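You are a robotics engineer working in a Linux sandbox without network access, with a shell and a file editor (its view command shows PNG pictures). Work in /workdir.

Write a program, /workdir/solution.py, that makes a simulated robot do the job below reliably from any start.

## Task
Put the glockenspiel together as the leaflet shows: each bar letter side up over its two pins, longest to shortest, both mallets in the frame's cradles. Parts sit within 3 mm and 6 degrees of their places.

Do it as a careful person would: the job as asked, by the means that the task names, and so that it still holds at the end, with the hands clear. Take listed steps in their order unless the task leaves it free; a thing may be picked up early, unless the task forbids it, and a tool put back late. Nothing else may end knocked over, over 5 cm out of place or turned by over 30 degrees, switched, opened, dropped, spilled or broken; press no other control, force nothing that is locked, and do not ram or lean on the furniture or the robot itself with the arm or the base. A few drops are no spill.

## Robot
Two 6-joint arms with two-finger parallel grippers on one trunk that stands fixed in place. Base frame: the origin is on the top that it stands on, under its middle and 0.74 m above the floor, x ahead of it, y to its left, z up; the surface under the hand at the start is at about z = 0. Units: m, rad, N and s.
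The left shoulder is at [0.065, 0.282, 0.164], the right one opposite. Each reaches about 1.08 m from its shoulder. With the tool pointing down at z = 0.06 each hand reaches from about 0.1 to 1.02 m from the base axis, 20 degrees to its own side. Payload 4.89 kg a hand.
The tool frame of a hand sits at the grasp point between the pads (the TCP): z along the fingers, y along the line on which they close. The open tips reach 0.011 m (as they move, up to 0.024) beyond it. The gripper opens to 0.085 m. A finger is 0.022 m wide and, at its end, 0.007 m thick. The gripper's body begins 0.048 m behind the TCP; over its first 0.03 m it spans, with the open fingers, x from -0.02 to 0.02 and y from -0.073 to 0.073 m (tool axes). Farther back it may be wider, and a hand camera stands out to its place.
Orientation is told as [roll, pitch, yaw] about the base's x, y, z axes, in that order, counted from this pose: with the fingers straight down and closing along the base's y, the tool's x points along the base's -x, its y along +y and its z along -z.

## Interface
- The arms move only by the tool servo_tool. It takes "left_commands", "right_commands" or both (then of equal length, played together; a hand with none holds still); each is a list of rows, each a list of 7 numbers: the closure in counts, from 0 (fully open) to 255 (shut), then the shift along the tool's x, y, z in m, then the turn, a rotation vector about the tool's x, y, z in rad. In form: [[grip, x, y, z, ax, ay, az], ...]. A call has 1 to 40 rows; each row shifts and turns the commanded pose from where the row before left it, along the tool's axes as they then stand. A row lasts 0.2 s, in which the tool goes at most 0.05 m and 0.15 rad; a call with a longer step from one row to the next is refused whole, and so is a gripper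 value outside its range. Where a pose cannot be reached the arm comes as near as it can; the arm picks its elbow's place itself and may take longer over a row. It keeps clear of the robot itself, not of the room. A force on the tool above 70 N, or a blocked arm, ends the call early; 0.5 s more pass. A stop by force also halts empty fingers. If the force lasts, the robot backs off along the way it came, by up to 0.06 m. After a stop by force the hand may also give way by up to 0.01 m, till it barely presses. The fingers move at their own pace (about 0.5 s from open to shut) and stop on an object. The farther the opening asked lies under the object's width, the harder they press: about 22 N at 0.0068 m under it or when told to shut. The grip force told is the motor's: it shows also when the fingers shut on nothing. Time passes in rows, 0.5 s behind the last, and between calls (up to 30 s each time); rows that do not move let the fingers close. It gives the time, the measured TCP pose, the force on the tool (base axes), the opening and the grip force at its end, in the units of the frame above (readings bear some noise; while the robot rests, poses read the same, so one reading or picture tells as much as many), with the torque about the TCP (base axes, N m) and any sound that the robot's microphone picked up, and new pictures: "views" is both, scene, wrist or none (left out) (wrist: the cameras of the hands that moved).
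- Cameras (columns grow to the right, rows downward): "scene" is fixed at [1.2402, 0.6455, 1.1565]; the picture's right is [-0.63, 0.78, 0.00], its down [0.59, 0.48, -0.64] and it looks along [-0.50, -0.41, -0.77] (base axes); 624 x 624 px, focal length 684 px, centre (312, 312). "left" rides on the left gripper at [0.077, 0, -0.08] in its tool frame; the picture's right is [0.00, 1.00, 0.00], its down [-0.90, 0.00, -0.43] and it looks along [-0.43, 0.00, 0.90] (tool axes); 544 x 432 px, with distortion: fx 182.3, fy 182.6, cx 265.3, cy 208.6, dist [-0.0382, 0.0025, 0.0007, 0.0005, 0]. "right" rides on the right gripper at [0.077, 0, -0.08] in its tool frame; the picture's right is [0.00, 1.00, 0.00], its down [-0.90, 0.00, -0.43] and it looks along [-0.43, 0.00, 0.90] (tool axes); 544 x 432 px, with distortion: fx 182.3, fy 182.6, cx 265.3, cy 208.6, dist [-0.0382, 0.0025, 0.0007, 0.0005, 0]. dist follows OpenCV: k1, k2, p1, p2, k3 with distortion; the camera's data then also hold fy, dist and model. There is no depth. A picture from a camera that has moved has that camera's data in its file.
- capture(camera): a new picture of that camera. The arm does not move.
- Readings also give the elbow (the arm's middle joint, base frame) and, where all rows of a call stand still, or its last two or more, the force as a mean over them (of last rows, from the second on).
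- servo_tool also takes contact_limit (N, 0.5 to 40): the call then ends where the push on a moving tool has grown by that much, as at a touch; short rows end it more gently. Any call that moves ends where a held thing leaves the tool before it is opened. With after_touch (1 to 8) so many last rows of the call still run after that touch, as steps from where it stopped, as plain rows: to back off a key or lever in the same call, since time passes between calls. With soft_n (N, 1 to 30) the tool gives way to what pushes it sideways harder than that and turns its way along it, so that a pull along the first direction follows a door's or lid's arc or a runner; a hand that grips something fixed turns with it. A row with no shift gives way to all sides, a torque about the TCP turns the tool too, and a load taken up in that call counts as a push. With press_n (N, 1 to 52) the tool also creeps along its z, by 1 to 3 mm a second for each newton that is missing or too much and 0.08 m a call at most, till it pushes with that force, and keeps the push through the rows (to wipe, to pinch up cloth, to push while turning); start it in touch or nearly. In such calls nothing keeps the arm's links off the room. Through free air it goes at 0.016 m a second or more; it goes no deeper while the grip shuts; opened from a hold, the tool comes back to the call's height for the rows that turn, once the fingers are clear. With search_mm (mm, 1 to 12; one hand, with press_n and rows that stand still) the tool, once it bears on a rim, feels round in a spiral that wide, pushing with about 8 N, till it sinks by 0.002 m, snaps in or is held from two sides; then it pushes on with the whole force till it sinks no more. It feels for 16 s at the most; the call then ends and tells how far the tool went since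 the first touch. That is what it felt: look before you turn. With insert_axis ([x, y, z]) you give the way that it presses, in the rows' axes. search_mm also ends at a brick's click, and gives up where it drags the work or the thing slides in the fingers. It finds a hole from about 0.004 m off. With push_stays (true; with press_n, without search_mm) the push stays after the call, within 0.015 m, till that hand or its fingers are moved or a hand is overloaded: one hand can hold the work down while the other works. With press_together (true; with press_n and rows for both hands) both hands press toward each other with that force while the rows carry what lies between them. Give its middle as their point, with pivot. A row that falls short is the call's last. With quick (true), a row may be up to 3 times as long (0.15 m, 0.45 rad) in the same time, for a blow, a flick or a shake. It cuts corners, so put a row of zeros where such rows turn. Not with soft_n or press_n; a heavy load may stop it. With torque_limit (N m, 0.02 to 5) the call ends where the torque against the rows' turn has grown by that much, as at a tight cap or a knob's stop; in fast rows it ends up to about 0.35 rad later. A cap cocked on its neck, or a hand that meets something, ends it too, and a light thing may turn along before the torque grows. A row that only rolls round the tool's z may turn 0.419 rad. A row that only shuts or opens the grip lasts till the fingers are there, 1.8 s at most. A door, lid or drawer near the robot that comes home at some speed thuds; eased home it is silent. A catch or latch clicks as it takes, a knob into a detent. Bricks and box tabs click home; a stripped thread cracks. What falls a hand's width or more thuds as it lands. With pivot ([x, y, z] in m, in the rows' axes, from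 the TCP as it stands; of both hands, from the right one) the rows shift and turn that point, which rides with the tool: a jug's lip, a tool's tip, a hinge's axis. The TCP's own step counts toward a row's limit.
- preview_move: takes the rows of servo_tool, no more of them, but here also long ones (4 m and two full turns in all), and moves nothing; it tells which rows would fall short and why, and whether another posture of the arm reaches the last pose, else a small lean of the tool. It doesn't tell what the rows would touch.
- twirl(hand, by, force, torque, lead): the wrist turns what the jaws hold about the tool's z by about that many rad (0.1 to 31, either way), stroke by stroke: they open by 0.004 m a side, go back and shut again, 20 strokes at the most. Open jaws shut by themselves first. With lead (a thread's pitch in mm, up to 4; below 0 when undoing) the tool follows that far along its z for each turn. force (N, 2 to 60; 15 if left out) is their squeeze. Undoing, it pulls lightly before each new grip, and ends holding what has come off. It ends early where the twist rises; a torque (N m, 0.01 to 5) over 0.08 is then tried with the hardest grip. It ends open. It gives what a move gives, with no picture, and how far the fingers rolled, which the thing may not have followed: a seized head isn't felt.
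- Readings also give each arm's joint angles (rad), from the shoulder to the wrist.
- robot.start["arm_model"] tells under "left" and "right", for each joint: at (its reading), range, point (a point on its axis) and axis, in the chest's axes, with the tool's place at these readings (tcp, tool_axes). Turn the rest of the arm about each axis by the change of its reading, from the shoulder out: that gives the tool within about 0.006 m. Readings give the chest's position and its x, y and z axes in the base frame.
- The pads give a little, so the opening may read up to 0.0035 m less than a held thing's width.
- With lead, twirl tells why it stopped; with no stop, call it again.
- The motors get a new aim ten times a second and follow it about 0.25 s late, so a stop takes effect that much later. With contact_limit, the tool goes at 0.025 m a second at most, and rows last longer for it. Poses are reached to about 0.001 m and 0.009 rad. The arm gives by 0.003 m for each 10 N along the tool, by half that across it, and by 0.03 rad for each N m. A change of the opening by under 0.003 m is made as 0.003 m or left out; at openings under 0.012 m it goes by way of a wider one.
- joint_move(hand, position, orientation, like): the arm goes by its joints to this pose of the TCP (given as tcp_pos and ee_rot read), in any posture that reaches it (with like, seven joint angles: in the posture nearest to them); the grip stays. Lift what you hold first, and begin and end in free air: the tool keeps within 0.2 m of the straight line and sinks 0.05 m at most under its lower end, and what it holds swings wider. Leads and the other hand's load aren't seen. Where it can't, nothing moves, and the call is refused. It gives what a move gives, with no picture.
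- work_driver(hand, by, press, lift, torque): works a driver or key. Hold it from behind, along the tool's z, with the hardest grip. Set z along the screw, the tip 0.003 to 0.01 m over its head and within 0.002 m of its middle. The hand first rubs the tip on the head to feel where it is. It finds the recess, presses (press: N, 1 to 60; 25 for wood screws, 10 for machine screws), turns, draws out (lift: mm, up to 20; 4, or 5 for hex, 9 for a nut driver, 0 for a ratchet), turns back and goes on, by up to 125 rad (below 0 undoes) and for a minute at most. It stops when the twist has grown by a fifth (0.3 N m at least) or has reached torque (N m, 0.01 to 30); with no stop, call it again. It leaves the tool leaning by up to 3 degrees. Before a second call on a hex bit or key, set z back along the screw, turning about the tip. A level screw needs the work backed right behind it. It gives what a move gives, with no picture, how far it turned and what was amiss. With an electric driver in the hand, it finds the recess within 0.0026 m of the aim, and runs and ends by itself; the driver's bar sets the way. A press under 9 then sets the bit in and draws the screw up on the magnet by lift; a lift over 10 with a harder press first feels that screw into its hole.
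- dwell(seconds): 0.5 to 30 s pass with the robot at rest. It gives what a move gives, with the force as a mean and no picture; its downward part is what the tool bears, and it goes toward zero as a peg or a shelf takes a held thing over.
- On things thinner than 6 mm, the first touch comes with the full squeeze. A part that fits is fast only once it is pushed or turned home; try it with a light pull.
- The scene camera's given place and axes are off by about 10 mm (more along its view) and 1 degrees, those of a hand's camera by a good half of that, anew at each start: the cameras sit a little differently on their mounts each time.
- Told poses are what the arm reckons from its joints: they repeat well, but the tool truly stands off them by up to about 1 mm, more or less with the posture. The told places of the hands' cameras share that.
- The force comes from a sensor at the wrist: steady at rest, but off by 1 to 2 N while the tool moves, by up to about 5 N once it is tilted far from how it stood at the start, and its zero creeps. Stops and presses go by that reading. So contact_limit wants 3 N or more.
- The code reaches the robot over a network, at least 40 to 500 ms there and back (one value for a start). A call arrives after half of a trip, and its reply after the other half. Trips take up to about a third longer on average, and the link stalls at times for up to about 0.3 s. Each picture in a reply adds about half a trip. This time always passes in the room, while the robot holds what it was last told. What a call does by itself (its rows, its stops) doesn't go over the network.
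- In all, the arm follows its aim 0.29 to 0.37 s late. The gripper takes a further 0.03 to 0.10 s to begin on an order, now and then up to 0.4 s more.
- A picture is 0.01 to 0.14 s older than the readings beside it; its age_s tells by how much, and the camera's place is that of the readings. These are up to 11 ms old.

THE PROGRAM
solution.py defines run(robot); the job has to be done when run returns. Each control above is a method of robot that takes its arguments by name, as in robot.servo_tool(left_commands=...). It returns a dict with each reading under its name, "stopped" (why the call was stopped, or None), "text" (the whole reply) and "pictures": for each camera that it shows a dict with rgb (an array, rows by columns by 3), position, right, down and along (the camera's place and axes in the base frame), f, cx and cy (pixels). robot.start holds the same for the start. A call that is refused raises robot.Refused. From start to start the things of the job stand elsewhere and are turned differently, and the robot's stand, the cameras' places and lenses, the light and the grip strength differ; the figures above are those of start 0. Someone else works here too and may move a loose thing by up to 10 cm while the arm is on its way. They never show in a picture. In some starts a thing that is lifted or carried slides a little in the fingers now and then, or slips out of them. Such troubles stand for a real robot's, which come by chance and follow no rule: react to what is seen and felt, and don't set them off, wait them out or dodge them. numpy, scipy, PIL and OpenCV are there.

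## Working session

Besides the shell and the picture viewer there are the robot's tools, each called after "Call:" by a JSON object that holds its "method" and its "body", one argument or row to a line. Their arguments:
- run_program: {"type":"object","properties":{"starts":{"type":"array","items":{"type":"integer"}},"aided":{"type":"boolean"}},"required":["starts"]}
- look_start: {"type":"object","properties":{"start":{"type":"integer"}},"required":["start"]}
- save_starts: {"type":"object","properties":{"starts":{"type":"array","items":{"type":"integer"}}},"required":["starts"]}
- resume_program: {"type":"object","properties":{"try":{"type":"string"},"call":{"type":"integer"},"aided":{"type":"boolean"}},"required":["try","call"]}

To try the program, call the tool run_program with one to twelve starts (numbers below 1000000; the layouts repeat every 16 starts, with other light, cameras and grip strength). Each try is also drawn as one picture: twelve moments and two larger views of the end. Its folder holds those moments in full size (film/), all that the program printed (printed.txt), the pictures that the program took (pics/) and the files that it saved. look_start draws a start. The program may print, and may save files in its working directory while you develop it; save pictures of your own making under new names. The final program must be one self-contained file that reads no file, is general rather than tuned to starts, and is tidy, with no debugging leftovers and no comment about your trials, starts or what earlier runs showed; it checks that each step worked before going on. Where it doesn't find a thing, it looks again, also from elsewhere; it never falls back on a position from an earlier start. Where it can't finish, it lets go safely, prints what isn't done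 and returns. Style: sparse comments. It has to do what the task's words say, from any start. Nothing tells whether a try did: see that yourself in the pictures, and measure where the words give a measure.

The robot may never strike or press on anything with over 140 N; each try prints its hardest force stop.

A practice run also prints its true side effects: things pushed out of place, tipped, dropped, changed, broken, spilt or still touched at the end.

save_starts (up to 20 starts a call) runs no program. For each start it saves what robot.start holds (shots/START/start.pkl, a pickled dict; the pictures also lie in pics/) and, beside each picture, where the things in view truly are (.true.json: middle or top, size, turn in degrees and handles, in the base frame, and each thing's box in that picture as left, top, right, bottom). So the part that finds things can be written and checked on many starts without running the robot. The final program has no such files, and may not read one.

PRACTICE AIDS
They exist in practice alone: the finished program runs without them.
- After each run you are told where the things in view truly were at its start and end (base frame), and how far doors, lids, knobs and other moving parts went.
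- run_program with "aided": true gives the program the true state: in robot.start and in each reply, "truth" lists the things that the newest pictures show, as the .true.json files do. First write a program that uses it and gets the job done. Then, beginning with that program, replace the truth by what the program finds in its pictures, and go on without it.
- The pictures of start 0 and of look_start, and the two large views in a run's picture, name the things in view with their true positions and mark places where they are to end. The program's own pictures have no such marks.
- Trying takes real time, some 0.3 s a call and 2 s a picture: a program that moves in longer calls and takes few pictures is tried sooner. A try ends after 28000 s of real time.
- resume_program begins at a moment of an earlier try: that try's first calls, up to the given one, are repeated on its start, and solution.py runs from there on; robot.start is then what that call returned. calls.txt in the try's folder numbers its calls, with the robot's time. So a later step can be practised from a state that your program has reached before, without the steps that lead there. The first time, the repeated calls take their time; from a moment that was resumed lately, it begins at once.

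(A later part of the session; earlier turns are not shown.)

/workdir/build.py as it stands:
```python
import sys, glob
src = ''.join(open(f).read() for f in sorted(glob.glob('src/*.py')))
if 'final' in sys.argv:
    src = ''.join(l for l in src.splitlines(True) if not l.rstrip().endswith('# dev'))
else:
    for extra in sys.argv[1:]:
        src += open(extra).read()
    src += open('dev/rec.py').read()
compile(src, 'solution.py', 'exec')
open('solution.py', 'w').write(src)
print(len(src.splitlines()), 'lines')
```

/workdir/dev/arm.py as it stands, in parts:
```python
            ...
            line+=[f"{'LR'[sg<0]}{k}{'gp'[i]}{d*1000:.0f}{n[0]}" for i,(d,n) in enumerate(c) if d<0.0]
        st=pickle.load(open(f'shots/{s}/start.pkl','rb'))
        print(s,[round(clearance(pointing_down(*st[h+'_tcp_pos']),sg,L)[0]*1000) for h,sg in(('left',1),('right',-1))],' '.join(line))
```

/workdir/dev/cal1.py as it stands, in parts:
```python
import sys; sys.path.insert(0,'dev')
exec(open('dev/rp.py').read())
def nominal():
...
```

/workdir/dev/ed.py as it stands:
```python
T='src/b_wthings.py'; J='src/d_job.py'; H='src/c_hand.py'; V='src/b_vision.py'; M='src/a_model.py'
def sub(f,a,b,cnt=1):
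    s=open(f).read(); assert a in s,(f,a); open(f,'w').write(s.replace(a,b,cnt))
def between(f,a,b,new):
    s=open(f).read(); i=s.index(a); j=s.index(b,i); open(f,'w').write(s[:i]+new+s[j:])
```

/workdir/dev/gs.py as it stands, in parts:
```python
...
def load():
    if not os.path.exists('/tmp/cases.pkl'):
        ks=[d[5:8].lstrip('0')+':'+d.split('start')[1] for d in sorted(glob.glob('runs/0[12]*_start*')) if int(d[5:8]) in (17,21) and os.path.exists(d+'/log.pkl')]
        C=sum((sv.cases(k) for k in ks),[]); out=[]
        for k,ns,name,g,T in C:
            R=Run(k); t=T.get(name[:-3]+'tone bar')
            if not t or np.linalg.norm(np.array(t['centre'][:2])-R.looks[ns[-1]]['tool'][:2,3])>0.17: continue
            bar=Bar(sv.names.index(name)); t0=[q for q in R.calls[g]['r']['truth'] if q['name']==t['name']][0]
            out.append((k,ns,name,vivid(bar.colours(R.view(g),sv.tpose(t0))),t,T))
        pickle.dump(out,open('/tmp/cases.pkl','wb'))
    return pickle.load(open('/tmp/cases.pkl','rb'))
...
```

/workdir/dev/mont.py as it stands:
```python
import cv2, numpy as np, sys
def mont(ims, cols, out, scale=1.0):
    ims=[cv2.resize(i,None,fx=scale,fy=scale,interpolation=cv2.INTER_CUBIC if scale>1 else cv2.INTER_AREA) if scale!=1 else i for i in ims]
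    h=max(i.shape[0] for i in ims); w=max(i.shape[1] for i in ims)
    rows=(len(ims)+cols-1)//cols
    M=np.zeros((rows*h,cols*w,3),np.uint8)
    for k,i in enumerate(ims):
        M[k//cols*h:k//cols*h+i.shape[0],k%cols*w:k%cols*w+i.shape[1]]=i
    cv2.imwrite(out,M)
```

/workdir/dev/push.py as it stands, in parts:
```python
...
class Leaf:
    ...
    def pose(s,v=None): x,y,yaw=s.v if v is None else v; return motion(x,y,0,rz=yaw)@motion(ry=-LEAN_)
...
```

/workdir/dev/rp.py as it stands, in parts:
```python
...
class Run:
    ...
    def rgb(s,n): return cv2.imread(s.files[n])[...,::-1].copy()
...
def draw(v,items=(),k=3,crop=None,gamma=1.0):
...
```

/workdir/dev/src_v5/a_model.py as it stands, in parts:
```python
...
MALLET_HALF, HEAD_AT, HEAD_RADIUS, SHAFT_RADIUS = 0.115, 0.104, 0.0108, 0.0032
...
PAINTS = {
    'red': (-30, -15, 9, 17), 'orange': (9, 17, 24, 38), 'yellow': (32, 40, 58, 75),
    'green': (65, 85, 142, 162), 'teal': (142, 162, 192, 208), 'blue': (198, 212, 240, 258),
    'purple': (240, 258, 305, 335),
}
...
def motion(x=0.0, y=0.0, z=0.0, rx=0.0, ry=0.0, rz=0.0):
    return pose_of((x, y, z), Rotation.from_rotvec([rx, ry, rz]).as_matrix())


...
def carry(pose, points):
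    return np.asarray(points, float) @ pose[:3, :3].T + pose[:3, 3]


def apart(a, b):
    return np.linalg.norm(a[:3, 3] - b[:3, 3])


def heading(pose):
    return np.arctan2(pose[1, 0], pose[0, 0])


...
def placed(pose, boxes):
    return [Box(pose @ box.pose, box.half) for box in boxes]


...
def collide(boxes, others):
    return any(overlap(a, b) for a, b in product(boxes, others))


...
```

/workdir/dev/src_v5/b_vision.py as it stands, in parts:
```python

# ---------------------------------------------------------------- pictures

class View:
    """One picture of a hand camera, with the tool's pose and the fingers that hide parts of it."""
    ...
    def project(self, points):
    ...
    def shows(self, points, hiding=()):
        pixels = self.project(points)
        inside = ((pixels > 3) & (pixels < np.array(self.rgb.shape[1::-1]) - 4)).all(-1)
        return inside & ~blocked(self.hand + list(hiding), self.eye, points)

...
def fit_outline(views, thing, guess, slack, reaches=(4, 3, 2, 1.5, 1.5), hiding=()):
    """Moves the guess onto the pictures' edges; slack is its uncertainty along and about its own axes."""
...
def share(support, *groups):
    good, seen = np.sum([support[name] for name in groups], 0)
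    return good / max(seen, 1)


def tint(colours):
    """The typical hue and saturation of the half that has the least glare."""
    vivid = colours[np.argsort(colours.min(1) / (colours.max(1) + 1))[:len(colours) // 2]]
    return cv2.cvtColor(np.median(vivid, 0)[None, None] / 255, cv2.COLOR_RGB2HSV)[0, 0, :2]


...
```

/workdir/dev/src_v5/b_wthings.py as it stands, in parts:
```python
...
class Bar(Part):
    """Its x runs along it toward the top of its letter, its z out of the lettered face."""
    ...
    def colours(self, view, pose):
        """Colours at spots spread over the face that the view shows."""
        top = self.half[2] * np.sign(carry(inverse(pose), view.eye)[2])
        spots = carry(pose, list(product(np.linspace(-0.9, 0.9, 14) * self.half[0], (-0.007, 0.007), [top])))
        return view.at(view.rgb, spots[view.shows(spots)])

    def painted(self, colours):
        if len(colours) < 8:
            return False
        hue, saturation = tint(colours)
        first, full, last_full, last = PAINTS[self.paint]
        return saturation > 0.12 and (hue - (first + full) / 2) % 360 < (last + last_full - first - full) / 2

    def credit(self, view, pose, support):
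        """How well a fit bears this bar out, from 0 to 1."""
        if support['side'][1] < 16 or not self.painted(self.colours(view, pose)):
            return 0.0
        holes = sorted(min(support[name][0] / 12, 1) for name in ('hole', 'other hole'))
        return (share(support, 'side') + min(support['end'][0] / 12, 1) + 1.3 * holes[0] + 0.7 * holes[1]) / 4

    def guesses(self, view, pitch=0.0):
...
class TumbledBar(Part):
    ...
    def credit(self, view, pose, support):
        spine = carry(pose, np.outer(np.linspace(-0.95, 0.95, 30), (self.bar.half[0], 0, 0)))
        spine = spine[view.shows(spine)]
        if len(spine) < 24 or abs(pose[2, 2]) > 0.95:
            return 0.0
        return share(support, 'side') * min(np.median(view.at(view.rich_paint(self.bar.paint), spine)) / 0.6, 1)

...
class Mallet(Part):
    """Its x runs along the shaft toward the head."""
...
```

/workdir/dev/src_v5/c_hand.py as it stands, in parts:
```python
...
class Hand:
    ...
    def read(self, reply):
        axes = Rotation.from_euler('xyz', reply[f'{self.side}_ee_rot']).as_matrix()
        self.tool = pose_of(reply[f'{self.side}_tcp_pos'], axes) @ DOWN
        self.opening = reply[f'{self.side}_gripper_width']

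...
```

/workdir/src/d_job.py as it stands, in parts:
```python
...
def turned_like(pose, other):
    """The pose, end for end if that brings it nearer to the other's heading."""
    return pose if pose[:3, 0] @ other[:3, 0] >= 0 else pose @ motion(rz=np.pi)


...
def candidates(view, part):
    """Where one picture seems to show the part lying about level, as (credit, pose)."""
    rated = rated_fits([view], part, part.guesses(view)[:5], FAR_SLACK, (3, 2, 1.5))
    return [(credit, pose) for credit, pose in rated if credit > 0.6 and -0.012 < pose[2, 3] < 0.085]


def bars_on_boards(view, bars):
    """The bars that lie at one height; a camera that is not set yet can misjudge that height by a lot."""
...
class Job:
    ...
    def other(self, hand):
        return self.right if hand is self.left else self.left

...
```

Call:
{"method": "save_starts", "body": {
  "starts": [2080,2081,2082,2083,2084,2085,2086,2087,2088,2089,2090,2091,2092,2093,2094,2095,2096,2097,2098,2099]
}}

```text
shots/2080: start.pkl, pics/000_scene.true.json, pics/000_right.true.json, pics/000_left.true.json
shots/2081: start.pkl, pics/000_scene.true.json, pics/000_right.true.json, pics/000_left.true.json
shots/2082: start.pkl, pics/000_scene.true.json, pics/000_right.true.json, pics/000_left.true.json
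shots/2083: start.pkl, pics/000_scene.true.json, pics/000_right.true.json, pics/000_left.true.json
shots/2084: start.pkl, pics/000_scene.true.json, pics/000_right.true.json, pics/000_left.true.json
shots/2085: start.pkl, pics/000_scene.true.json, pics/000_right.true.json, pics/000_left.true.json
shots/2086: start.pkl, pics/000_scene.true.json, pics/000_right.true.json, pics/000_left.true.json
shots/2087: start.pkl, pics/000_scene.true.json, pics/000_right.true.json, pics/000_left.true.json
shots/2088: start.pkl, pics/000_scene.true.json, pics/000_right.true.json, pics/000_left.true.json
shots/2089: start.pkl, pics/000_scene.true.json, pics/000_right.true.json, pics/000_left.true.json
shots/2090: start.pkl, pics/000_scene.true.json, pics/000_right.true.json, pics/000_left.true.json
shots/2091: start.pkl, pics/000_scene.true.json, pics/000_right.true.json, pics/000_left.true.json
shots/2092: start.pkl, pics/000_scene.true.json, pics/000_right.true.json, pics/000_left.true.json
shots/2093: start.pkl, pics/000_scene.true.json, pics/000_right.true.json, pics/000_left.true.json
shots/2094: start.pkl, pics/000_scene.true.json, pics/000_right.true.json, pics/000_left.true.json
shots/2095: start.pkl, pics/000_scene.true.json, pics/000_right.true.json, pics/000_left.true.json
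shots/2096: start.pkl, pics/000_scene.true.json, pics/000_right.true.json, pics/000_left.true.json
shots/2097: start.pkl, pics/000_scene.true.json, pics/000_right.true.json, pics/000_left.true.json
shots/2098: start.pkl, pics/000_scene.true.json, pics/000_right.true.json, pics/000_left.true.json
shots/2099: start.pkl, pics/000_scene.true.json, pics/000_right.true.json, pics/000_left.true.json
```

Call:
{"method": "save_starts", "body": {
  "starts": [2100,2101,2102,2103,2104,2105,2106,2107,2108,2109,2110,2111,2112,2113,2114,2115,2116,2117,2118,2119]
}}

```text
shots/2100: start.pkl, pics/000_scene.true.json, pics/000_right.true.json, pics/000_left.true.json
shots/2101: start.pkl, pics/000_scene.true.json, pics/000_right.true.json, pics/000_left.true.json
shots/2102: start.pkl, pics/000_scene.true.json, pics/000_right.true.json, pics/000_left.true.json
shots/2103: start.pkl, pics/000_scene.true.json, pics/000_right.true.json, pics/000_left.true.json
shots/2104: start.pkl, pics/000_scene.true.json, pics/000_right.true.json, pics/000_left.true.json
shots/2105: start.pkl, pics/000_scene.true.json, pics/000_right.true.json, pics/000_left.true.json
shots/2106: start.pkl, pics/000_scene.true.json, pics/000_right.true.json, pics/000_left.true.json
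shots/2107: start.pkl, pics/000_scene.true.json, pics/000_right.true.json, pics/000_left.true.json
shots/2108: start.pkl, pics/000_scene.true.json, pics/000_right.true.json, pics/000_left.true.json
shots/2109: start.pkl, pics/000_scene.true.json, pics/000_right.true.json, pics/000_left.true.json
shots/2110: start.pkl, pics/000_scene.true.json, pics/000_right.true.json, pics/000_left.true.json
shots/2111: start.pkl, pics/000_scene.true.json, pics/000_right.true.json, pics/000_left.true.json
shots/2112: start.pkl, pics/000_scene.true.json, pics/000_right.true.json, pics/000_left.true.json
shots/2113: start.pkl, pics/000_scene.true.json, pics/000_right.true.json, pics/000_left.true.json
shots/2114: start.pkl, pics/000_scene.true.json, pics/000_right.true.json, pics/000_left.true.json
shots/2115: start.pkl, pics/000_scene.true.json, pics/000_right.true.json, pics/000_left.true.json
shots/2116: start.pkl, pics/000_scene.true.json, pics/000_right.true.json, pics/000_left.true.json
shots/2117: start.pkl, pics/000_scene.true.json, pics/000_right.true.json, pics/000_left.true.json
shots/2118: start.pkl, pics/000_scene.true.json, pics/000_right.true.json, pics/000_left.true.json
shots/2119: start.pkl, pics/000_scene.true.json, pics/000_right.true.json, pics/000_left.true.json
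```

Call:
{"method": "save_starts", "body": {
  "starts": [2120,2121,2122,2123,2124,2125,2126,2127,2128,2129,2130,2131,2132,2133,2134,2135,2136,2137,2138,2139]
}}

```text
shots/2120: start.pkl, pics/000_scene.true.json, pics/000_right.true.json, pics/000_left.true.json
shots/2121: start.pkl, pics/000_scene.true.json, pics/000_right.true.json, pics/000_left.true.json
shots/2122: start.pkl, pics/000_scene.true.json, pics/000_right.true.json, pics/000_left.true.json
shots/2123: start.pkl, pics/000_scene.true.json, pics/000_right.true.json, pics/000_left.true.json
shots/2124: start.pkl, pics/000_scene.true.json, pics/000_right.true.json, pics/000_left.true.json
shots/2125: start.pkl, pics/000_scene.true.json, pics/000_right.true.json, pics/000_left.true.json
shots/2126: start.pkl, pics/000_scene.true.json, pics/000_right.true.json, pics/000_left.true.json
shots/2127: start.pkl, pics/000_scene.true.json, pics/000_right.true.json, pics/000_left.true.json
shots/2128: start.pkl, pics/000_scene.true.json, pics/000_right.true.json, pics/000_left.true.json
shots/2129: start.pkl, pics/000_scene.true.json, pics/000_right.true.json, pics/000_left.true.json
shots/2130: start.pkl, pics/000_scene.true.json, pics/000_right.true.json, pics/000_left.true.json
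shots/2131: start.pkl, pics/000_scene.true.json, pics/000_right.true.json, pics/000_left.true.json
shots/2132: start.pkl, pics/000_scene.true.json, pics/000_right.true.json, pics/000_left.true.json
shots/2133: start.pkl, pics/000_scene.true.json, pics/000_right.true.json, pics/000_left.true.json
shots/2134: start.pkl, pics/000_scene.true.json, pics/000_right.true.json, pics/000_left.true.json
shots/2135: start.pkl, pics/000_scene.true.json, pics/000_right.true.json, pics/000_left.true.json
shots/2136: start.pkl, pics/000_scene.true.json, pics/000_right.true.json, pics/000_left.true.json
shots/2137: start.pkl, pics/000_scene.true.json, pics/000_right.true.json, pics/000_left.true.json
shots/2138: start.pkl, pics/000_scene.true.json, pics/000_right.true.json, pics/000_left.true.json
shots/2139: start.pkl, pics/000_scene.true.json, pics/000_right.true.json, pics/000_left.true.json
```

Call:
{"method": "save_starts", "body": {
  "starts": [2140,2141,2142,2143,2144,2145,2146,2147,2148,2149,2150,2151,2152,2153,2154,2155,2156,2157,2158,2159]
}}

```text
shots/2140: start.pkl, pics/000_scene.true.json, pics/000_right.true.json, pics/000_left.true.json
shots/2141: start.pkl, pics/000_scene.true.json, pics/000_right.true.json, pics/000_left.true.json
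shots/2142: start.pkl, pics/000_scene.true.json, pics/000_right.true.json, pics/000_left.true.json
shots/2143: start.pkl, pics/000_scene.true.json, pics/000_right.true.json, pics/000_left.true.json
shots/2144: start.pkl, pics/000_scene.true.json, pics/000_right.true.json, pics/000_left.true.json
shots/2145: start.pkl, pics/000_scene.true.json, pics/000_right.true.json, pics/000_left.true.json
shots/2146: start.pkl, pics/000_scene.true.json, pics/000_right.true.json, pics/000_left.true.json
shots/2147: start.pkl, pics/000_scene.true.json, pics/000_right.true.json, pics/000_left.true.json
shots/2148: start.pkl, pics/000_scene.true.json, pics/000_right.true.json, pics/000_left.true.json
shots/2149: start.pkl, pics/000_scene.true.json, pics/000_right.true.json, pics/000_left.true.json
shots/2150: start.pkl, pics/000_scene.true.json, pics/000_right.true.json, pics/000_left.true.json
shots/2151: start.pkl, pics/000_scene.true.json, pics/000_right.true.json, pics/000_left.true.json
shots/2152: start.pkl, pics/000_scene.true.json, pics/000_right.true.json, pics/000_left.true.json
shots/2153: start.pkl, pics/000_scene.true.json, pics/000_right.true.json, pics/000_left.true.json
shots/2154: start.pkl, pics/000_scene.true.json, pics/000_right.true.json, pics/000_left.true.json
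shots/2155: start.pkl, pics/000_scene.true.json, pics/000_right.true.json, pics/000_left.true.json
shots/2156: start.pkl, pics/000_scene.true.json, pics/000_right.true.json, pics/000_left.true.json
shots/2157: start.pkl, pics/000_scene.true.json, pics/000_right.true.json, pics/000_left.true.json
shots/2158: start.pkl, pics/000_scene.true.json, pics/000_right.true.json, pics/000_left.true.json
shots/2159: start.pkl, pics/000_scene.true.json, pics/000_right.true.json, pics/000_left.true.json
```

```bash
cd /workdir && cat > dev/sh1.py <<'E'
import sys; sys.path.insert(0,'dev')
exec(open('dev/rp.py').read())
from multiprocessing import Pool
cv2.setNumThreads(1)
def one(s):
    st=pickle.load(open(f'shots/{s}/start.pkl','rb')); out=[]
    class R: start=st
    for side in ('left','right'):
        h=Hand(R,side); v=View(st['pictures'][side],h.tool,h.mount,h.opening)
        T={t['name']:t for t in json.load(open(f'shots/{s}/pics/000_{side}.true.json'))['things']}
        bars=[Bar(k) for k in range(13)]; found=bars_on_boards(v,bars); res=[]
        for b in bars:
            t=T.get(b.name.replace(' bar',' tone bar'))
            if t is None: continue
            c=np.array(t['centre']); p=motion(*c,rz=np.radians(t['yaw']+90))
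            ends=carry(p,[(b.half[0],0,0),(-b.half[0],0,0)])
            vis=v.shows(ends).all() and np.linalg.norm((c-v.eye)[:2])<0.27
            f=found.get(b); ok=f is not None and np.linalg.norm((f[:3,3]-c)[:2])<0.02
            ti=tint(b.colours(v,f)) if ok else None
            if vis or f is not None: res.append((b.name,vis,f is not None,ok,ti,None if not ok else f[2,3]))
        g=v.rgb[:230]; raw=st['pictures'][side]['rgb'].astype(np.float32)[:230].mean(-1)
        lap=np.abs(cv2.Laplacian(raw,-1)); out.append((s,side,res,g.mean((0,1)),np.median(lap),np.percentile(lap,99),(raw>250).mean()))
    return out
with Pool(2) as p: R=sum(p.map(one,range(int(sys.argv[1]),int(sys.argv[2]))),[])
pickle.dump(R,open('/tmp/sh1.pkl','wb'))
E
OMP_NUM_THREADS=1 timeout 575 python dev/sh1.py 2000 2160; python - <<'E'
import pickle,numpy as np,collections
R=pickle.load(open('/tmp/sh1.pkl','rb')); H=collections.defaultdict(list); miss=collections.Counter(); n=0
for s,side,res,g,noise,sharp,sat in R:
    for name,vis,f,ok,ti,z in res:
        n+=vis
        if ok: H[name.split()[1]].append((ti[0] if ti[0]<330 else ti[0]-360,ti[1]))
        if vis and not ok: miss[s,side]+=1
        if f and not ok: print('WRONG',s,side,name)
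print(n,sum(miss.values()),miss.most_common(25))
for k,v in H.items(): v=np.array(v); print(k,len(v),np.percentile(v[:,0],[0,1,50,99,100]).round(1),np.percentile(v[:,1],[0,1,50]).round(2))
for k,nm in ((4,'noise'),(5,'sharp'),(6,'sat')): o=sorted(R,key=lambda r:r[k]); print(nm,[(r[0],r[1][0],round(float(r[k]),2)) for r in o[:4]+o[-4:]])
for nm,f in (('bright',lambda r:r[3].mean()),('warm',lambda r:r[3][0]/r[3][2]),('green',lambda r:2*r[3][1]/(r[3][0]+r[3][2]))): o=sorted(R,key=f); print(nm,[(r[0],r[1][0],round(float(f(r)),2)) for r in o[:4]+o[-4:]])
E
```

```text
WRONG 2004 left short yellow bar
WRONG 2006 left short yellow bar
WRONG 2015 left short yellow bar
WRONG 2029 right short orange bar
WRONG 2046 left short yellow bar
WRONG 2057 left short orange bar
WRONG 2057 left short yellow bar
WRONG 2062 left short yellow bar
WRONG 2063 left short yellow bar
WRONG 2090 right long orange bar
WRONG 2096 left long teal bar
WRONG 2129 right short orange bar
1901 54 [((2028, 'left'), 2), ((2102, 'right'), 2), ((2107, 'left'), 2), ((2126, 'left'), 2), ((2127, 'left'), 2), ((2134, 'left'), 2), ((2005, 'left'), 1), ((2006, 'left'), 1), ((2009, 'right'), 1), ((2018, 'left'), 1), ((2020, 'right'), 1), ((2021, 'left'), 1), ((2021, 'right'), 1), ((2022, 'right'), 1), ((2032, 'left'), 1), ((2033, 'right'), 1), ((2045, 'left'), 1), ((2046, 'right'), 1), ((2048, 'right'), 1), ((2051, 'left'), 1), ((2054, 'right'), 1), ((2056, 'left'), 1), ((2057, 'left'), 1), ((2063, 'left'), 1), ((2064, 'left'), 1)]
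orange 257 [18.9 19.7 22.5 29.6 31. ] [0.33 0.39 0.6 ]
green 283 [ 81.5  84.5 112.8 131.4 132. ] [0.22 0.25 0.37]
purple 155 [264.4 269.2 286.5 314.3 316. ] [0.19 0.2  0.34]
teal 256 [154.8 157.1 175.8 186.5 190.7] [0.12 0.14 0.35]
red 296 [ 2.6  3.   5.4  9.6 12.3] [0.46 0.47 0.61]
yellow 316 [36.5 37.7 42.2 50.9 56.2] [0.57 0.58 0.71]
blue 314 [216.6 217.6 221.2 232.4 246.8] [0.15 0.21 0.43]
noise [(2107, 'r', 1.67), (2120, 'r', 2.0), (2121, 'r', 2.0), (2122, 'r', 2.0), (2002, 'r', 6.33), (2082, 'r', 6.33), (2014, 'r', 6.33), (2126, 'l', 6.33)]
sharp [(2083, 'l', 23.67), (2024, 'r', 25.33), (2076, 'l', 26.0), (2085, 'l', 26.33), (2109, 'l', 119.0), (2009, 'l', 120.0), (2004, 'l', 120.0), (2126, 'l', 125.0)]
sat [(2000, 'l', 0.0), (2000, 'r', 0.0), (2001, 'l', 0.0), (2002, 'r', 0.0), (2031, 'r', 0.0), (2148, 'r', 0.0), (2020, 'r', 0.0), (2049, 'r', 0.01)]
bright [(2063, 'l', 97.27), (2116, 'r', 101.13), (2121, 'r', 102.38), (2015, 'r', 102.68), (2031, 'r', 165.8), (2028, 'l', 177.72), (2126, 'l', 177.9), (2049, 'r', 183.71)]
warm [(2052, 'l', 1.05), (2119, 'l', 1.06), (2024, 'l', 1.12), (2126, 'l', 1.14), (2064, 'r', 1.51), (2046, 'r', 1.55), (2041, 'r', 1.56), (2102, 'r', 1.79)]
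green [(2102, 'r', 0.94), (2047, 'r', 0.95), (2041, 'r', 0.96), (2054, 'l', 0.96), (2052, 'l', 1.03), (2127, 'l', 1.03), (2004, 'l', 1.03), (2122, 'l', 1.03)]
```

```bash
cd /workdir && cat > dev/sh2.py <<'E'
import sys; sys.path.insert(0,'dev')
exec(open('dev/rp.py').read())
from multiprocessing import Pool
cv2.setNumThreads(1)
def one(s):
    st=pickle.load(open(f'shots/{s}/start.pkl','rb')); out=[]
    class R: start=st
    for side in ('left','right'):
        h=Hand(R,side); v=View(st['pictures'][side],h.tool,h.mount,h.opening)
        T={t['name']:t for t in json.load(open(f'shots/{s}/pics/000_{side}.true.json'))['things']}
        bars=[Bar(k) for k in range(13)]; found=bars_on_boards(v,bars); tp={}
        for b in bars:
            t=T.get(b.name.replace(' bar',' tone bar'))
            if t: tp[b]=motion(*t['centre'],rz=np.radians(t['yaw']+90))
        good=[b for b in found if b in tp and apart(found[b],tp[b])<0.025]
        if not good: continue
        grey=v.rgb[370:425,240:290].mean((0,1))
        for b,p in tp.items():
            near=min(good,key=lambda g:apart(tp[g],p))
            if apart(tp[near],p)>0.2: continue
            q=motion(*(found[near]-tp[near])[:3,3])@p
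            if not(v.shows(carry(q,[(b.half[0],0,0),(-b.half[0],0,0)])).all() and np.linalg.norm((q[:3,3]-v.eye)[:2])<0.27): continue
            fit=fit_outline([v],b,q,(0.003,0.003,0.001,0.01,0.01,0.02),(2,1.5))
            out.append(dict(s=s,side=side,name=b.name,ok=b in good,col=b.colours(v,fit.pose),grey=grey,mean=v.rgb[:230].mean((0,1)),sup=fit.support[0],credit=b.credit(v,fit.pose,fit.support[0]),px=v.project(fit.pose[:3,3])))
    return out
with Pool(2) as p: R=sum(p.map(one,range(int(sys.argv[1]),int(sys.argv[2]))),[])
pickle.dump(R,open('/tmp/sh2.pkl','wb'))
E
OMP_NUM_THREADS=1 timeout 575 python dev/sh2.py 2000 2160; cat > dev/sh3.py <<'E'
import sys; sys.path.insert(0,'dev')
exec(open('dev/rp.py').read())
R=pickle.load(open('/tmp/sh2.pkl','rb')); print(len(R))
G=np.array([r['grey']/r['grey'].mean() for r in R]); print('grey',np.percentile(G,[0,1,50,99,100],axis=0).round(3), np.percentile([r['grey'].mean() for r in R],[0,50,100]))
G0=np.median(G,0)
for nm,f in (('raw',lambda r:1),('wb',lambda r:G0/(r['grey']/r['grey'].mean())),('neutral',lambda r:1/(r['grey']/r['grey'].mean()))):
    print(nm)
    for k in PAINTS:
        v=np.array([tint((r['col']*f(r)).astype(np.float32)) for r in R if r['name'].split()[1]==k]); 
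        if k=='red': v[:,0]=(v[:,0]+180)%360-180
        print('  ',k,len(v),np.percentile(v[:,0],[0,1,5,50,95,99,100]).round(1),np.percentile(v[:,1],[0,1,50]).round(2))
for r in R:
    if not r['ok']: print(r['s'],r['side'][0],r['name'],tint(r['col']).round(2),round(r['credit'],2),list(r['sup'].values()))
E
python dev/sh3.py
```

```text
1901
grey [[0.805 0.947 0.648]
 [0.921 0.952 0.727]
 [1.134 0.993 0.86 ]
 [1.297 1.24  0.994]
 [1.378 1.297 1.021]] [15.0237093  26.86562538 73.14704132]
raw
   red 300 [ 2.6  2.8  3.5  5.4  8.4  9.6 12.3] [0.46 0.47 0.61]
   orange 274 [18.9 19.7 20.2 22.7 29.8 32.8 37.7] [0.3  0.34 0.59]
   yellow 316 [34.9 37.5 38.8 42.2 46.8 50.5 56.2] [0.57 0.58 0.71]
   green 269 [ 81.5  84.3  95.8 113.  127.6 131.4 132. ] [0.22 0.24 0.36]
   teal 268 [130.2 153.1 162.7 175.7 184.5 186.5 190.7] [0.11 0.13 0.35]
   blue 320 [216.6 217.5 218.2 221.3 227.9 232.6 248.9] [0.12 0.21 0.43]
   purple 154 [271.1 271.5 274.3 287.1 309.9 318.8 323.6] [0.19 0.2  0.34]
wb
   red 300 [-12.6  -3.4  -0.7   4.6   8.4   9.8  10.1] [0.39 0.41 0.6 ]
   orange 274 [ 5.1  6.3  9.7 22.6 28.3 32.1 33.7] [0.31 0.36 0.62]
   yellow 316 [21.5 23.9 29.5 43.6 47.6 53.8 59.6] [0.52 0.56 0.7 ]
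   green 269 [ 13.6  18.8  52.1 107.9 121.3 128.4 155.2] [0.15 0.21 0.36]
   teal 268 [ 73.5 147.9 159.8 176.2 211.7 250.  325.8] [0.07 0.09 0.34]
   blue 320 [216.3 217.2 217.9 220.8 242.7 255.2 259.3] [0.18 0.25 0.45]
   purple 154 [262.2 271.  276.8 295.9 316.2 328.  333.6] [0.17 0.2  0.34]
neutral
   red 300 [-39.8 -15.  -10.1  -3.1   2.7   3.6   5.8] [0.27 0.28 0.49]
   orange 274 [  1.6   2.1   6.5  24.2  34.7 353.9 357.8] [0.09 0.17 0.49]
   yellow 316 [23.6 26.7 33.7 52.4 60.  68.2 74.3] [0.37 0.43 0.6 ]
   green 269 [ 42.6  94.2 123.5 139.  153.9 232.4 318.3] [0.02 0.08 0.39]
   teal 268 [179.6 183.8 187.1 193.9 214.5 223.6 243.5] [0.21 0.29 0.48]
   blue 320 [218.4 218.8 219.2 221.  233.5 240.2 243.9] [0.38 0.42 0.58]
   purple 154 [244.  248.1 251.7 260.4 278.9 284.4 296.2] [0.23 0.24 0.42]
2005 l long purple bar [321.86   0.31] 0.0 [(52, 52), (14, 14), (16, 16), (16, 16)]
2006 l long purple bar [289.22   0.36] 0.87 [(50, 52), (13, 14), (11, 16), (8, 16)]
2009 r long teal bar [167.62   0.34] 0.98 [(30, 30), (11, 14), (16, 16), (16, 16)]
2014 l short orange bar [24.26  0.62] 0.64 [(24, 24), (7, 7), (3, 3), (11, 11)]
2019 l long orange bar [23.2   0.61] 1.0 [(36, 36), (12, 12), (15, 16), (14, 16)]
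2020 r short blue bar [217.9    0.55] 1.0 [(36, 36), (14, 14), (16, 16), (16, 16)]
2021 l short orange bar [22.88  0.73] 0.81 [(24, 24), (8, 8), (8, 8), (12, 12)]
2021 r long teal bar [172.43   0.39] 0.92 [(31, 31), (8, 12), (16, 16), (16, 16)]
2028 l long orange bar [32.09  0.46] 0.0 [(66, 72), (14, 14), (16, 16), (15, 16)]
2028 l short orange bar [37.72  0.36] 0.0 [(46, 48), (14, 14), (16, 16), (16, 16)]
2028 r long teal bar [172.08   0.38] 0.64 [(30, 30), (7, 7), (9, 9), (4, 4)]
2032 l short orange bar [32.1   0.35] 0.0 [(46, 48), (14, 14), (16, 16), (16, 16)]
2033 r short red bar [2.92 0.68] 0.88 [(26, 26), (9, 9), (16, 16), (10, 10)]
2045 l short green bar [124.86   0.41] 0.9 [(22, 22), (10, 10), (10, 13), (16, 16)]
2046 r long blue bar [248.88   0.12] 1.0 [(56, 56), (12, 14), (16, 16), (16, 16)]
2051 l long purple bar [282.8    0.39] 0.98 [(26, 26), (11, 12), (16, 16), (16, 16)]
2056 l short teal bar [149.55   0.13] 0.0 [(40, 40), (13, 14), (16, 16), (16, 16)]
2057 l short orange bar [31.29  0.55] 0.0 [(40, 48), (14, 14), (16, 16), (16, 16)]
2057 r long teal bar [176.15   0.43] 1.0 [(30, 30), (12, 12), (16, 16), (16, 16)]
2063 l long purple bar [296.33   0.34] 0.97 [(52, 52), (13, 14), (13, 16), (11, 16)]
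2064 l long green bar [119.41   0.38] 0.97 [(56, 64), (14, 14), (16, 16), (13, 16)]
2066 l short orange bar [22.19  0.71] 1.0 [(24, 24), (13, 13), (16, 16), (16, 16)]
2070 r short blue bar [223.38   0.43] 1.0 [(36, 36), (14, 14), (16, 16), (16, 16)]
2073 r long red bar [4.26 0.71] 0.88 [(38, 38), (8, 8), (11, 11), (11, 11)]
2077 l short orange bar [23.7  0.6] 1.0 [(24, 24), (12, 12), (16, 16), (16, 16)]
2078 r long red bar [2.63 0.64] 0.98 [(38, 38), (11, 12), (16, 16), (16, 16)]
2088 l long orange bar [30.93  0.43] 0.92 [(62, 72), (10, 14), (16, 16), (15, 16)]
2100 l long green bar [129.13   0.43] 0.98 [(48, 53), (14, 14), (16, 16), (16, 16)]
2102 r long yellow bar [35.1   0.79] 0.0 [(68, 68), (14, 14), (16, 16), (16, 16)]
2102 r short yellow bar [34.88  0.8 ] 0.0 [(42, 44), (13, 14), (16, 16), (16, 16)]
2107 l long orange bar [31.53  0.44] 0.0 [(51, 72), (10, 14), (16, 16), (14, 16)]
2107 l short orange bar [32.21  0.45] 0.0 [(33, 48), (12, 14), (16, 16), (16, 16)]
2107 r long blue bar [220.39   0.41] 0.79 [(28, 28), (8, 8), (9, 9), (9, 9)]
2111 r long teal bar [178.5    0.41] 1.0 [(41, 41), (12, 12), (16, 16), (16, 16)]
2113 l short orange bar [34.21  0.3 ] 0.0 [(45, 48), (14, 14), (16, 16), (16, 16)]
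2115 l short orange bar [23.14  0.67] 0.94 [(24, 24), (9, 10), (16, 16), (13, 13)]
2121 r long teal bar [177.61   0.41] 0.96 [(30, 30), (10, 10), (16, 16), (12, 13)]
2122 r long blue bar [225.97   0.3 ] 0.98 [(28, 28), (11, 11), (16, 16), (16, 16)]
2123 l long green bar [119.2    0.42] 0.95 [(55, 55), (14, 14), (16, 16), (10, 10)]
2125 l short green bar [128.83   0.41] 0.96 [(22, 22), (10, 10), (16, 16), (16, 16)]
2126 l long orange bar [31.24  0.4 ] 0.0 [(60, 72), (13, 14), (16, 16), (16, 16)]
2126 l short orange bar [33.61  0.32] 0.0 [(41, 48), (12, 14), (16, 16), (16, 16)]
2127 l long orange bar [31.63  0.37] 0.0 [(68, 72), (14, 14), (16, 16), (16, 16)]
2127 l short orange bar [32.56  0.46] 0.0 [(42, 42), (11, 12), (16, 16), (16, 16)]
2129 r short red bar [3.22 0.68] 0.96 [(26, 26), (10, 10), (16, 16), (13, 13)]
2131 r short yellow bar [43.62  0.72] 0.99 [(43, 44), (14, 14), (16, 16), (16, 16)]
2134 l long purple bar [323.6   0.3] 0.0 [(52, 52), (14, 14), (16, 16), (16, 16)]
2134 l short teal bar [155.54   0.28] 1.0 [(40, 40), (14, 14), (16, 16), (16, 16)]
2143 l short teal bar [130.22   0.11] 0.0 [(40, 40), (14, 14), (16, 16), (16, 16)]
2144 l long green bar [127.9    0.44] 1.0 [(57, 57), (13, 13), (16, 16), (16, 16)]
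2145 r short yellow bar [46.99  0.66] 1.0 [(44, 44), (14, 14), (16, 16), (16, 16)]
2152 r long teal bar [151.65   0.2 ] 0.0 [(60, 60), (13, 14), (16, 16), (16, 16)]
2153 r long teal bar [180.48   0.46] 0.82 [(30, 30), (8, 8), (11, 11), (9, 9)]
2155 r long blue bar [225.13   0.46] 1.0 [(28, 28), (14, 14), (16, 16), (16, 16)]
2157 r long teal bar [174.63   0.28] 0.94 [(28, 30), (10, 11), (15, 16), (13, 16)]
```

```bash
cd /workdir && grep -n "painted\|PAINTS" src/*.py dev/rec.py && python - <<'E'
import sys; sys.path.insert(0,'dev')
from ed import *
between(T,"    def painted(self, colours):","    def credit(self, view, pose, support):",'''    def painted(self, colours):
        """1 for its paint, a little less for a hue that glare or a colour cast could make of it, else 0."""
        if len(colours) < 8:
            return 0.0
        hue, saturation = tint(colours)
        limits = PAINTS[self.paint]
        return (saturation > 0.1) * np.interp((hue - limits[0]) % 360 + limits[0], limits, [0.88, 1, 1, 0.88], right=0)

''')
sub(T,'''        if support['side'][1] < 16 or not self.painted(self.colours(view, pose)):
            return 0.0
        holes = sorted(min(support[name][0] / 12, 1) for name in ('hole', 'other hole'))
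        return (share(support, 'side') + min(support['end'][0] / 12, 1) + 1.3 * holes[0] + 0.7 * holes[1]) / 4
''','''        if support['side'][1] < 16:
            return 0.0
        holes = sorted(min(support[name][0] / 12, 1) for name in ('hole', 'other hole'))
        shape = (share(support, 'side') + min(support['end'][0] / 12, 1) + 1.3 * holes[0] + 0.7 * holes[1]) / 4
        return shape * self.painted(self.colours(view, pose))
''')
E
cat > dev/sh4.py <<'E'
import sys; sys.path.insert(0,'dev')
exec(open('dev/rp.py').read())
from multiprocessing import Pool
cv2.setNumThreads(1)
def one(s):
    st=pickle.load(open(f'shots/{s}/start.pkl','rb')); out=[]
    class R: start=st
    for side in ('left','right'):
        h=Hand(R,side); v=View(st['pictures'][side],h.tool,h.mount,h.opening); m=Mallet(0)
        for t in json.load(open(f'shots/{s}/pics/000_{side}.true.json'))['things']:
            if 'mallet' not in t['name']: continue
            for sg in (1,-1):
                c=carry(motion(*t['centre'],rz=np.radians(t['yaw'])),(sg*HEAD_AT,0,0))
                if not v.shows(c[None])[0]: continue
                u,w=v.project(c).round().astype(int); pa=v.rgb[max(w-9,0):w+10,max(u-9,0):u+10]
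                red=cv2.blur(pa[...,0]/(pa[...,1]+pa[...,2]+10),(5,5)); k=np.unravel_index(red.argmax(),red.shape)
                if red.max()<0.9: continue
                hs=v.hsv[max(w-9,0):w+10,max(u-9,0):u+10][k]; out.append((s,side,(hs[0]+180)%360-180,hs[1],hs[2]))
    return out
with Pool(2) as p: R=sum(p.map(one,range(2000,2160)),[])
A=np.array([r[2:] for r in R]); print(len(A)); print(np.percentile(A,[0,1,5,50,95,99,100],axis=0).round(2))
E
python dev/sh4.py
python - <<'E'
import sys,glob,pickle; sys.path.insert(0,'/workdir/dev')
print(open('/workdir/dev/rec.py').read()[:2500])
E
```

```text
src/a_model.py:20:PAINTS = {
src/b_vision.py:49:        limits = np.array(PAINTS[name], float)
src/b_vision.py:57:            limits = (0.3, 0.7) if PAINTS[name][0] < 60 else (0.1, 0.4)
src/b_wthings.py:77:        self.paint = list(PAINTS)[slot % 7]
src/b_wthings.py:117:    def painted(self, colours):
src/b_wthings.py:121:        first, full, last_full, last = PAINTS[self.paint]
src/b_wthings.py:126:        if support['side'][1] < 16 or not self.painted(self.colours(view, pose)):
src/b_wthings.py:146:            if self.painted(colours):
737
[[ 0.83  0.51  0.2 ]
 [ 1.56  0.65  0.43]
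 [ 2.18  0.69  0.48]
 [ 3.77  0.74  0.64]
 [ 6.68  0.79  0.84]
 [11.51  0.8   0.9 ]
 [30.98  0.84  0.96]]


# ---- development recorder
import pickle as _pk, time as _time, traceback as _tb
np.set_printoptions(suppress=True, linewidth=200)
_REC = {'looks': [], 'calls': [], 'n': 0}
def note(*a):
    with open('notes.txt', 'a') as f:
        print(f"[{_REC['n']}]", *[str(x).replace('np.float64','') for x in a], file=f)
_look = Hand.look
def _rec_look(self):
    v = _look(self)
    _REC['looks'].append(dict(n=_REC['n'], side=self.side, pic=_REC['pic'], tool=v.tool, mount=self.mount, opening=self.opening))
    return v
Hand.look = _rec_look
class _Robot:
    def __init__(self, robot):
        self._r, self.start, self.Refused = robot, robot.start, robot.Refused
    def __getattr__(self, name):
        def call(**kw):
            r = getattr(self._r, name)(**kw)
            _REC['n'] += 1
            if name == 'capture':
                _REC['pic'] = {k: v for k, v in r['pictures'][kw['camera']].items() if k != 'rgb'}
            _REC['calls'].append(dict(n=_REC['n'], name=name, kw=kw, r={k: v for k, v in r.items() if k != 'pictures'}))
            if r.get('stopped'):
                note('   STOP', r['stopped'])
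            for line in r['text'].splitlines():
                if any(w in line.lower() for w in ('sound', 'heard', 'thud')):
                    note('   TEXT', line)
            return r
        return call
_run = run
def run(robot):
    t0 = _time.process_time()
    try:
        _run(_Robot(robot))
    except Exception:
        print(_tb.format_exc())
    print('cpu', round(_time.process_time() - t0, 1))
    _pk.dump(_REC, open('log.pkl', 'wb'))
```

```bash
cd /workdir && python - <<'E'
import sys; sys.path.insert(0,'dev')
from ed import *
sub(M,"'orange': (9, 17, 24, 38)","'orange': (9, 17, 24, 41)")
sub(M,"'teal': (142, 162, 192, 208), 'blue': (198, 212, 240, 258)","'teal': (125, 162, 192, 208), 'blue': (198, 212, 240, 262)")
sub(M,"'purple': (240, 258, 305, 335)","'purple': (240, 258, 305, 340)")
E
cat > dev/sh1b.py <<'E'
import pickle,numpy as np,collections
R=pickle.load(open('/tmp/sh1.pkl','rb')); miss=[]; n=0; wrong=[]
for s,side,res,g,noise,sharp,sat in R:
    for name,vis,f,ok,ti,z in res:
        n+=vis
        if vis and not ok: miss.append((s,side[0],name[:-4]))
        if f and not ok: wrong.append((s,side[0],name[:-4]))
print(n,len(miss),miss); print('WRONG',len(wrong),wrong)
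E
OMP_NUM_THREADS=1 timeout 575 python dev/sh1.py 2000 2160; python dev/sh1b.py
```

```text
1901 33 [(2006, 'l', 'long purple'), (2009, 'r', 'long teal'), (2018, 'l', 'short orange'), (2020, 'r', 'short blue'), (2021, 'l', 'short orange'), (2021, 'r', 'long teal'), (2022, 'r', 'long teal'), (2033, 'r', 'short red'), (2045, 'l', 'short green'), (2048, 'r', 'long teal'), (2051, 'l', 'long purple'), (2054, 'r', 'long teal'), (2063, 'l', 'long purple'), (2064, 'l', 'long green'), (2066, 'l', 'short orange'), (2070, 'r', 'short blue'), (2077, 'l', 'short orange'), (2078, 'r', 'long red'), (2091, 'l', 'short green'), (2100, 'l', 'long green'), (2107, 'r', 'long blue'), (2111, 'r', 'long teal'), (2115, 'l', 'short orange'), (2121, 'r', 'long teal'), (2122, 'r', 'long blue'), (2123, 'l', 'long green'), (2125, 'l', 'short green'), (2129, 'r', 'short red'), (2131, 'r', 'short yellow'), (2144, 'l', 'long green'), (2145, 'r', 'short yellow'), (2153, 'r', 'long teal'), (2157, 'r', 'long teal')]
WRONG 10 [(2004, 'l', 'short yellow'), (2029, 'r', 'short orange'), (2039, 'l', 'long red'), (2046, 'l', 'short yellow'), (2057, 'l', 'short yellow'), (2062, 'l', 'short yellow'), (2085, 'l', 'short yellow'), (2090, 'r', 'long orange'), (2119, 'l', 'long red'), (2129, 'r', 'short orange')]
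```

```bash
cd /workdir && cat > dev/sh5.py <<'E'
import sys; sys.path.insert(0,'dev')
exec(open('dev/rp.py').read())
ims=[]
for s,sd,name in [(2004, 'l', 'short yellow'), (2029, 'r', 'short orange'), (2039, 'l', 'long red'), (2046, 'l', 'short yellow'), (2057, 'l', 'short yellow'), (2062, 'l', 'short yellow'), (2085, 'l', 'short yellow'), (2090, 'r', 'long orange'), (2119, 'l', 'long red'), (2129, 'r', 'short orange')]:
    side={'l':'left','r':'right'}[sd]; st=pickle.load(open(f'shots/{s}/start.pkl','rb'))
    class R: start=st
    h=Hand(R,side); v=View(st['pictures'][side],h.tool,h.mount,h.opening)
    bars=[Bar(k) for k in range(13)]; found=bars_on_boards(v,bars); b=[b for b in bars if b.name.startswith(name)][0]
    c=[c for c,p in candidates(v,b) if apart(p,found[b])<1e-6]
    print(s,name,np.round(c,2),found[b][:3,3].round(3),tint(b.colours(v,found[b])).round(2),len(found),np.median([p[2,3] for p in found.values()]).round(3))
    u,w=v.project(found[b][:3,3]).astype(int); u=np.clip(u,50,494); w=np.clip(w,50,380)
    ims.append(draw(v,[(b,found[b])],3,(u-50,w-50,u+50,w+50)))
cv2.imwrite('/tmp/fp.png',np.vstack([np.hstack(ims[:5]),np.hstack(ims[5:])]))
E
python dev/sh5.py
```

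```text
2004 short yellow [0.94] [0.526 0.447 0.011] [42.68  0.42] 7 0.012
2029 short orange [0.84] [ 0.442 -0.206  0.015] [27.01  0.49] 6 0.021
2039 long red [0.81] [0.419 0.53  0.015] [1.89 0.33] 5 0.016
2046 short yellow [0.82] [0.552 0.307 0.018] [47.81  0.32] 7 0.012
2057 short yellow [0.83] [0.476 0.429 0.023] [45.92  0.41] 7 0.02
2062 short yellow [0.87] [0.577 0.306 0.017] [63.82  0.36] 7 0.024
2085 short yellow [0.8] [0.584 0.358 0.016] [36.78  0.42] 7 0.012
2090 long orange [0.81] [ 0.595 -0.071  0.011] [29.46  0.42] 8 0.019
2119 long red [0.8] [0.421 0.522 0.023] [11.85  0.27] 5 0.029
2129 short orange [0.82] [ 0.444 -0.064  0.026] [23.27  0.51] 6 0.024
```

View /tmp/fp.png

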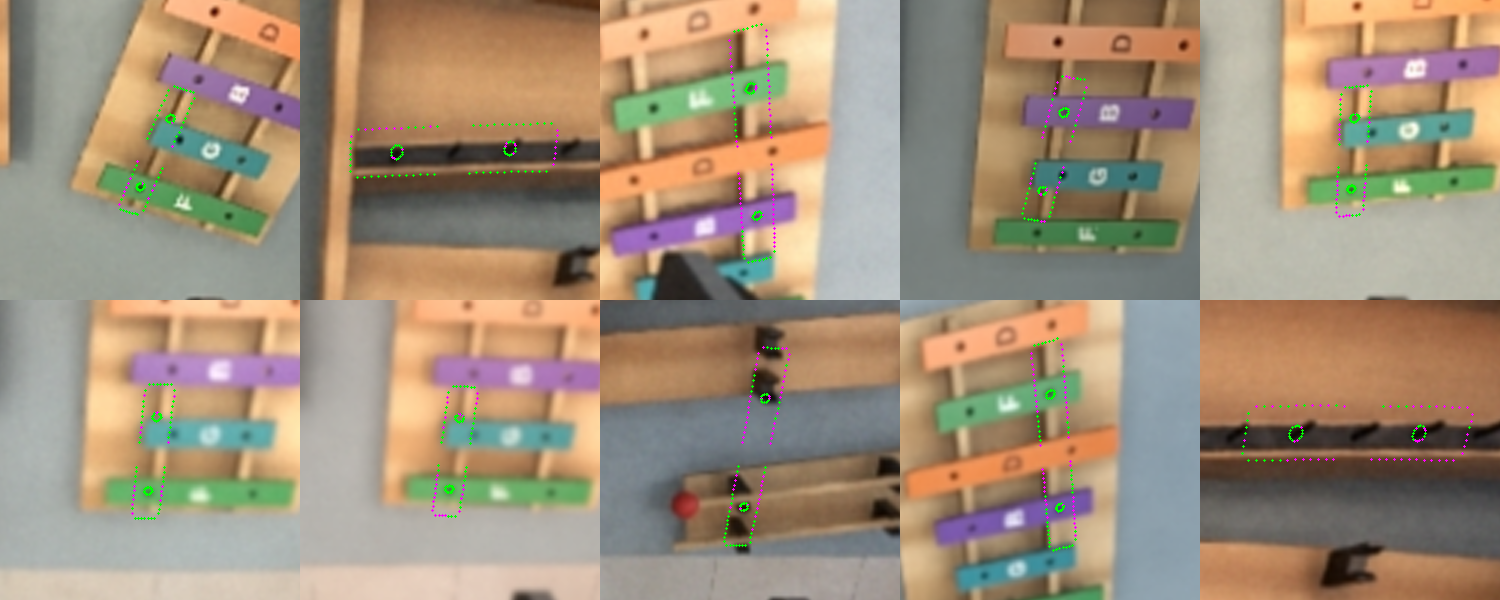

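```bash
cd /workdir && python - <<'E'
import sys; sys.path.insert(0,'dev')
from ed import *
between(J,"    found = {}\n    for _, pose, bar in rated:","def board_under",'''    found, taken = {}, []
    for _, pose, bar in rated:
        level = np.median([other[2, 3] for _, other, _ in rated[:3]])
        footprint = placed(motion(*pose[:2, 3], rz=heading(pose)), bar.boxes)
        if bar not in found and abs(pose[2, 3] - level) < 0.009 and not collide(footprint, taken):
            found[bar] = turned_like(pose, motion(rz=-np.pi / 2))
            taken += footprint
    return found


''')
E
OMP_NUM_THREADS=1 timeout 575 python dev/sh1.py 2000 2160; python dev/sh1b.py; python build.py; cat dev/sumr.py | head -40
```

```text
1901 33 [(2006, 'l', 'long purple'), (2009, 'r', 'long teal'), (2018, 'l', 'short orange'), (2020, 'r', 'short blue'), (2021, 'l', 'short orange'), (2021, 'r', 'long teal'), (2022, 'r', 'long teal'), (2033, 'r', 'short red'), (2045, 'l', 'short green'), (2048, 'r', 'long teal'), (2051, 'l', 'long purple'), (2054, 'r', 'long teal'), (2063, 'l', 'long purple'), (2064, 'l', 'long green'), (2066, 'l', 'short orange'), (2070, 'r', 'short blue'), (2077, 'l', 'short orange'), (2078, 'r', 'long red'), (2091, 'l', 'short green'), (2100, 'l', 'long green'), (2107, 'r', 'long blue'), (2111, 'r', 'long teal'), (2115, 'l', 'short orange'), (2121, 'r', 'long teal'), (2122, 'r', 'long blue'), (2123, 'l', 'long green'), (2125, 'l', 'short green'), (2129, 'r', 'short red'), (2131, 'r', 'short yellow'), (2144, 'l', 'long green'), (2145, 'r', 'short yellow'), (2153, 'r', 'long teal'), (2157, 'r', 'long teal')]
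WRONG 3 [(2029, 'r', 'short orange'), (2090, 'r', 'long orange'), (2129, 'r', 'short orange')]
1351 lines
"""Short account of runs: oddities in the notes, and what was printed."""
import sys,glob,re
for d in sorted(sum((glob.glob('runs/%03d_start*'%int(k)) if ':' not in k else glob.glob('runs/%03d_start%s'%(int(k.split(':')[0]),k.split(':')[1])) for k in sys.argv[1:]),[]),key=lambda d:(d[5:8],int(d.split('start')[1]))):
    N=open(d+'/notes.txt').read().splitlines(); odd=[]; cur=''
    for l in N:
        m=re.match(r'\[(\d+)\] ((?:long|short|inner|outer) \w+)',l)
        if m: cur=m[2]; continue
        n=l.split(']')[0][1:]; b=l.split('] ',1)[1].strip(); w=b.split()
        if w[0] in('LOST','SHORT','blocked','search','TEXT','FORCED') or (w[0]=='touch' and 'mallet' not in cur) or (w[0]=='survey' and 'mallet' not in cur) or (w[0] in('glance','held') and float(w[1])<0.8): odd.append(f'{n}:{cur}:{b[:70]}')
        if w[0]=='STOP' and 'changed by as much' not in b and 'left the tool' not in b: odd.append(f'{n}:{b[:120]}')
    print(d[5:],'|',' '.join(open(d+'/printed.txt').read().split())[-300:],'| mount',[l.split('] ')[2].split()[:2] for l in N if 'mount' in l])
    for o in odd[:14]: print('     ',o)
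```

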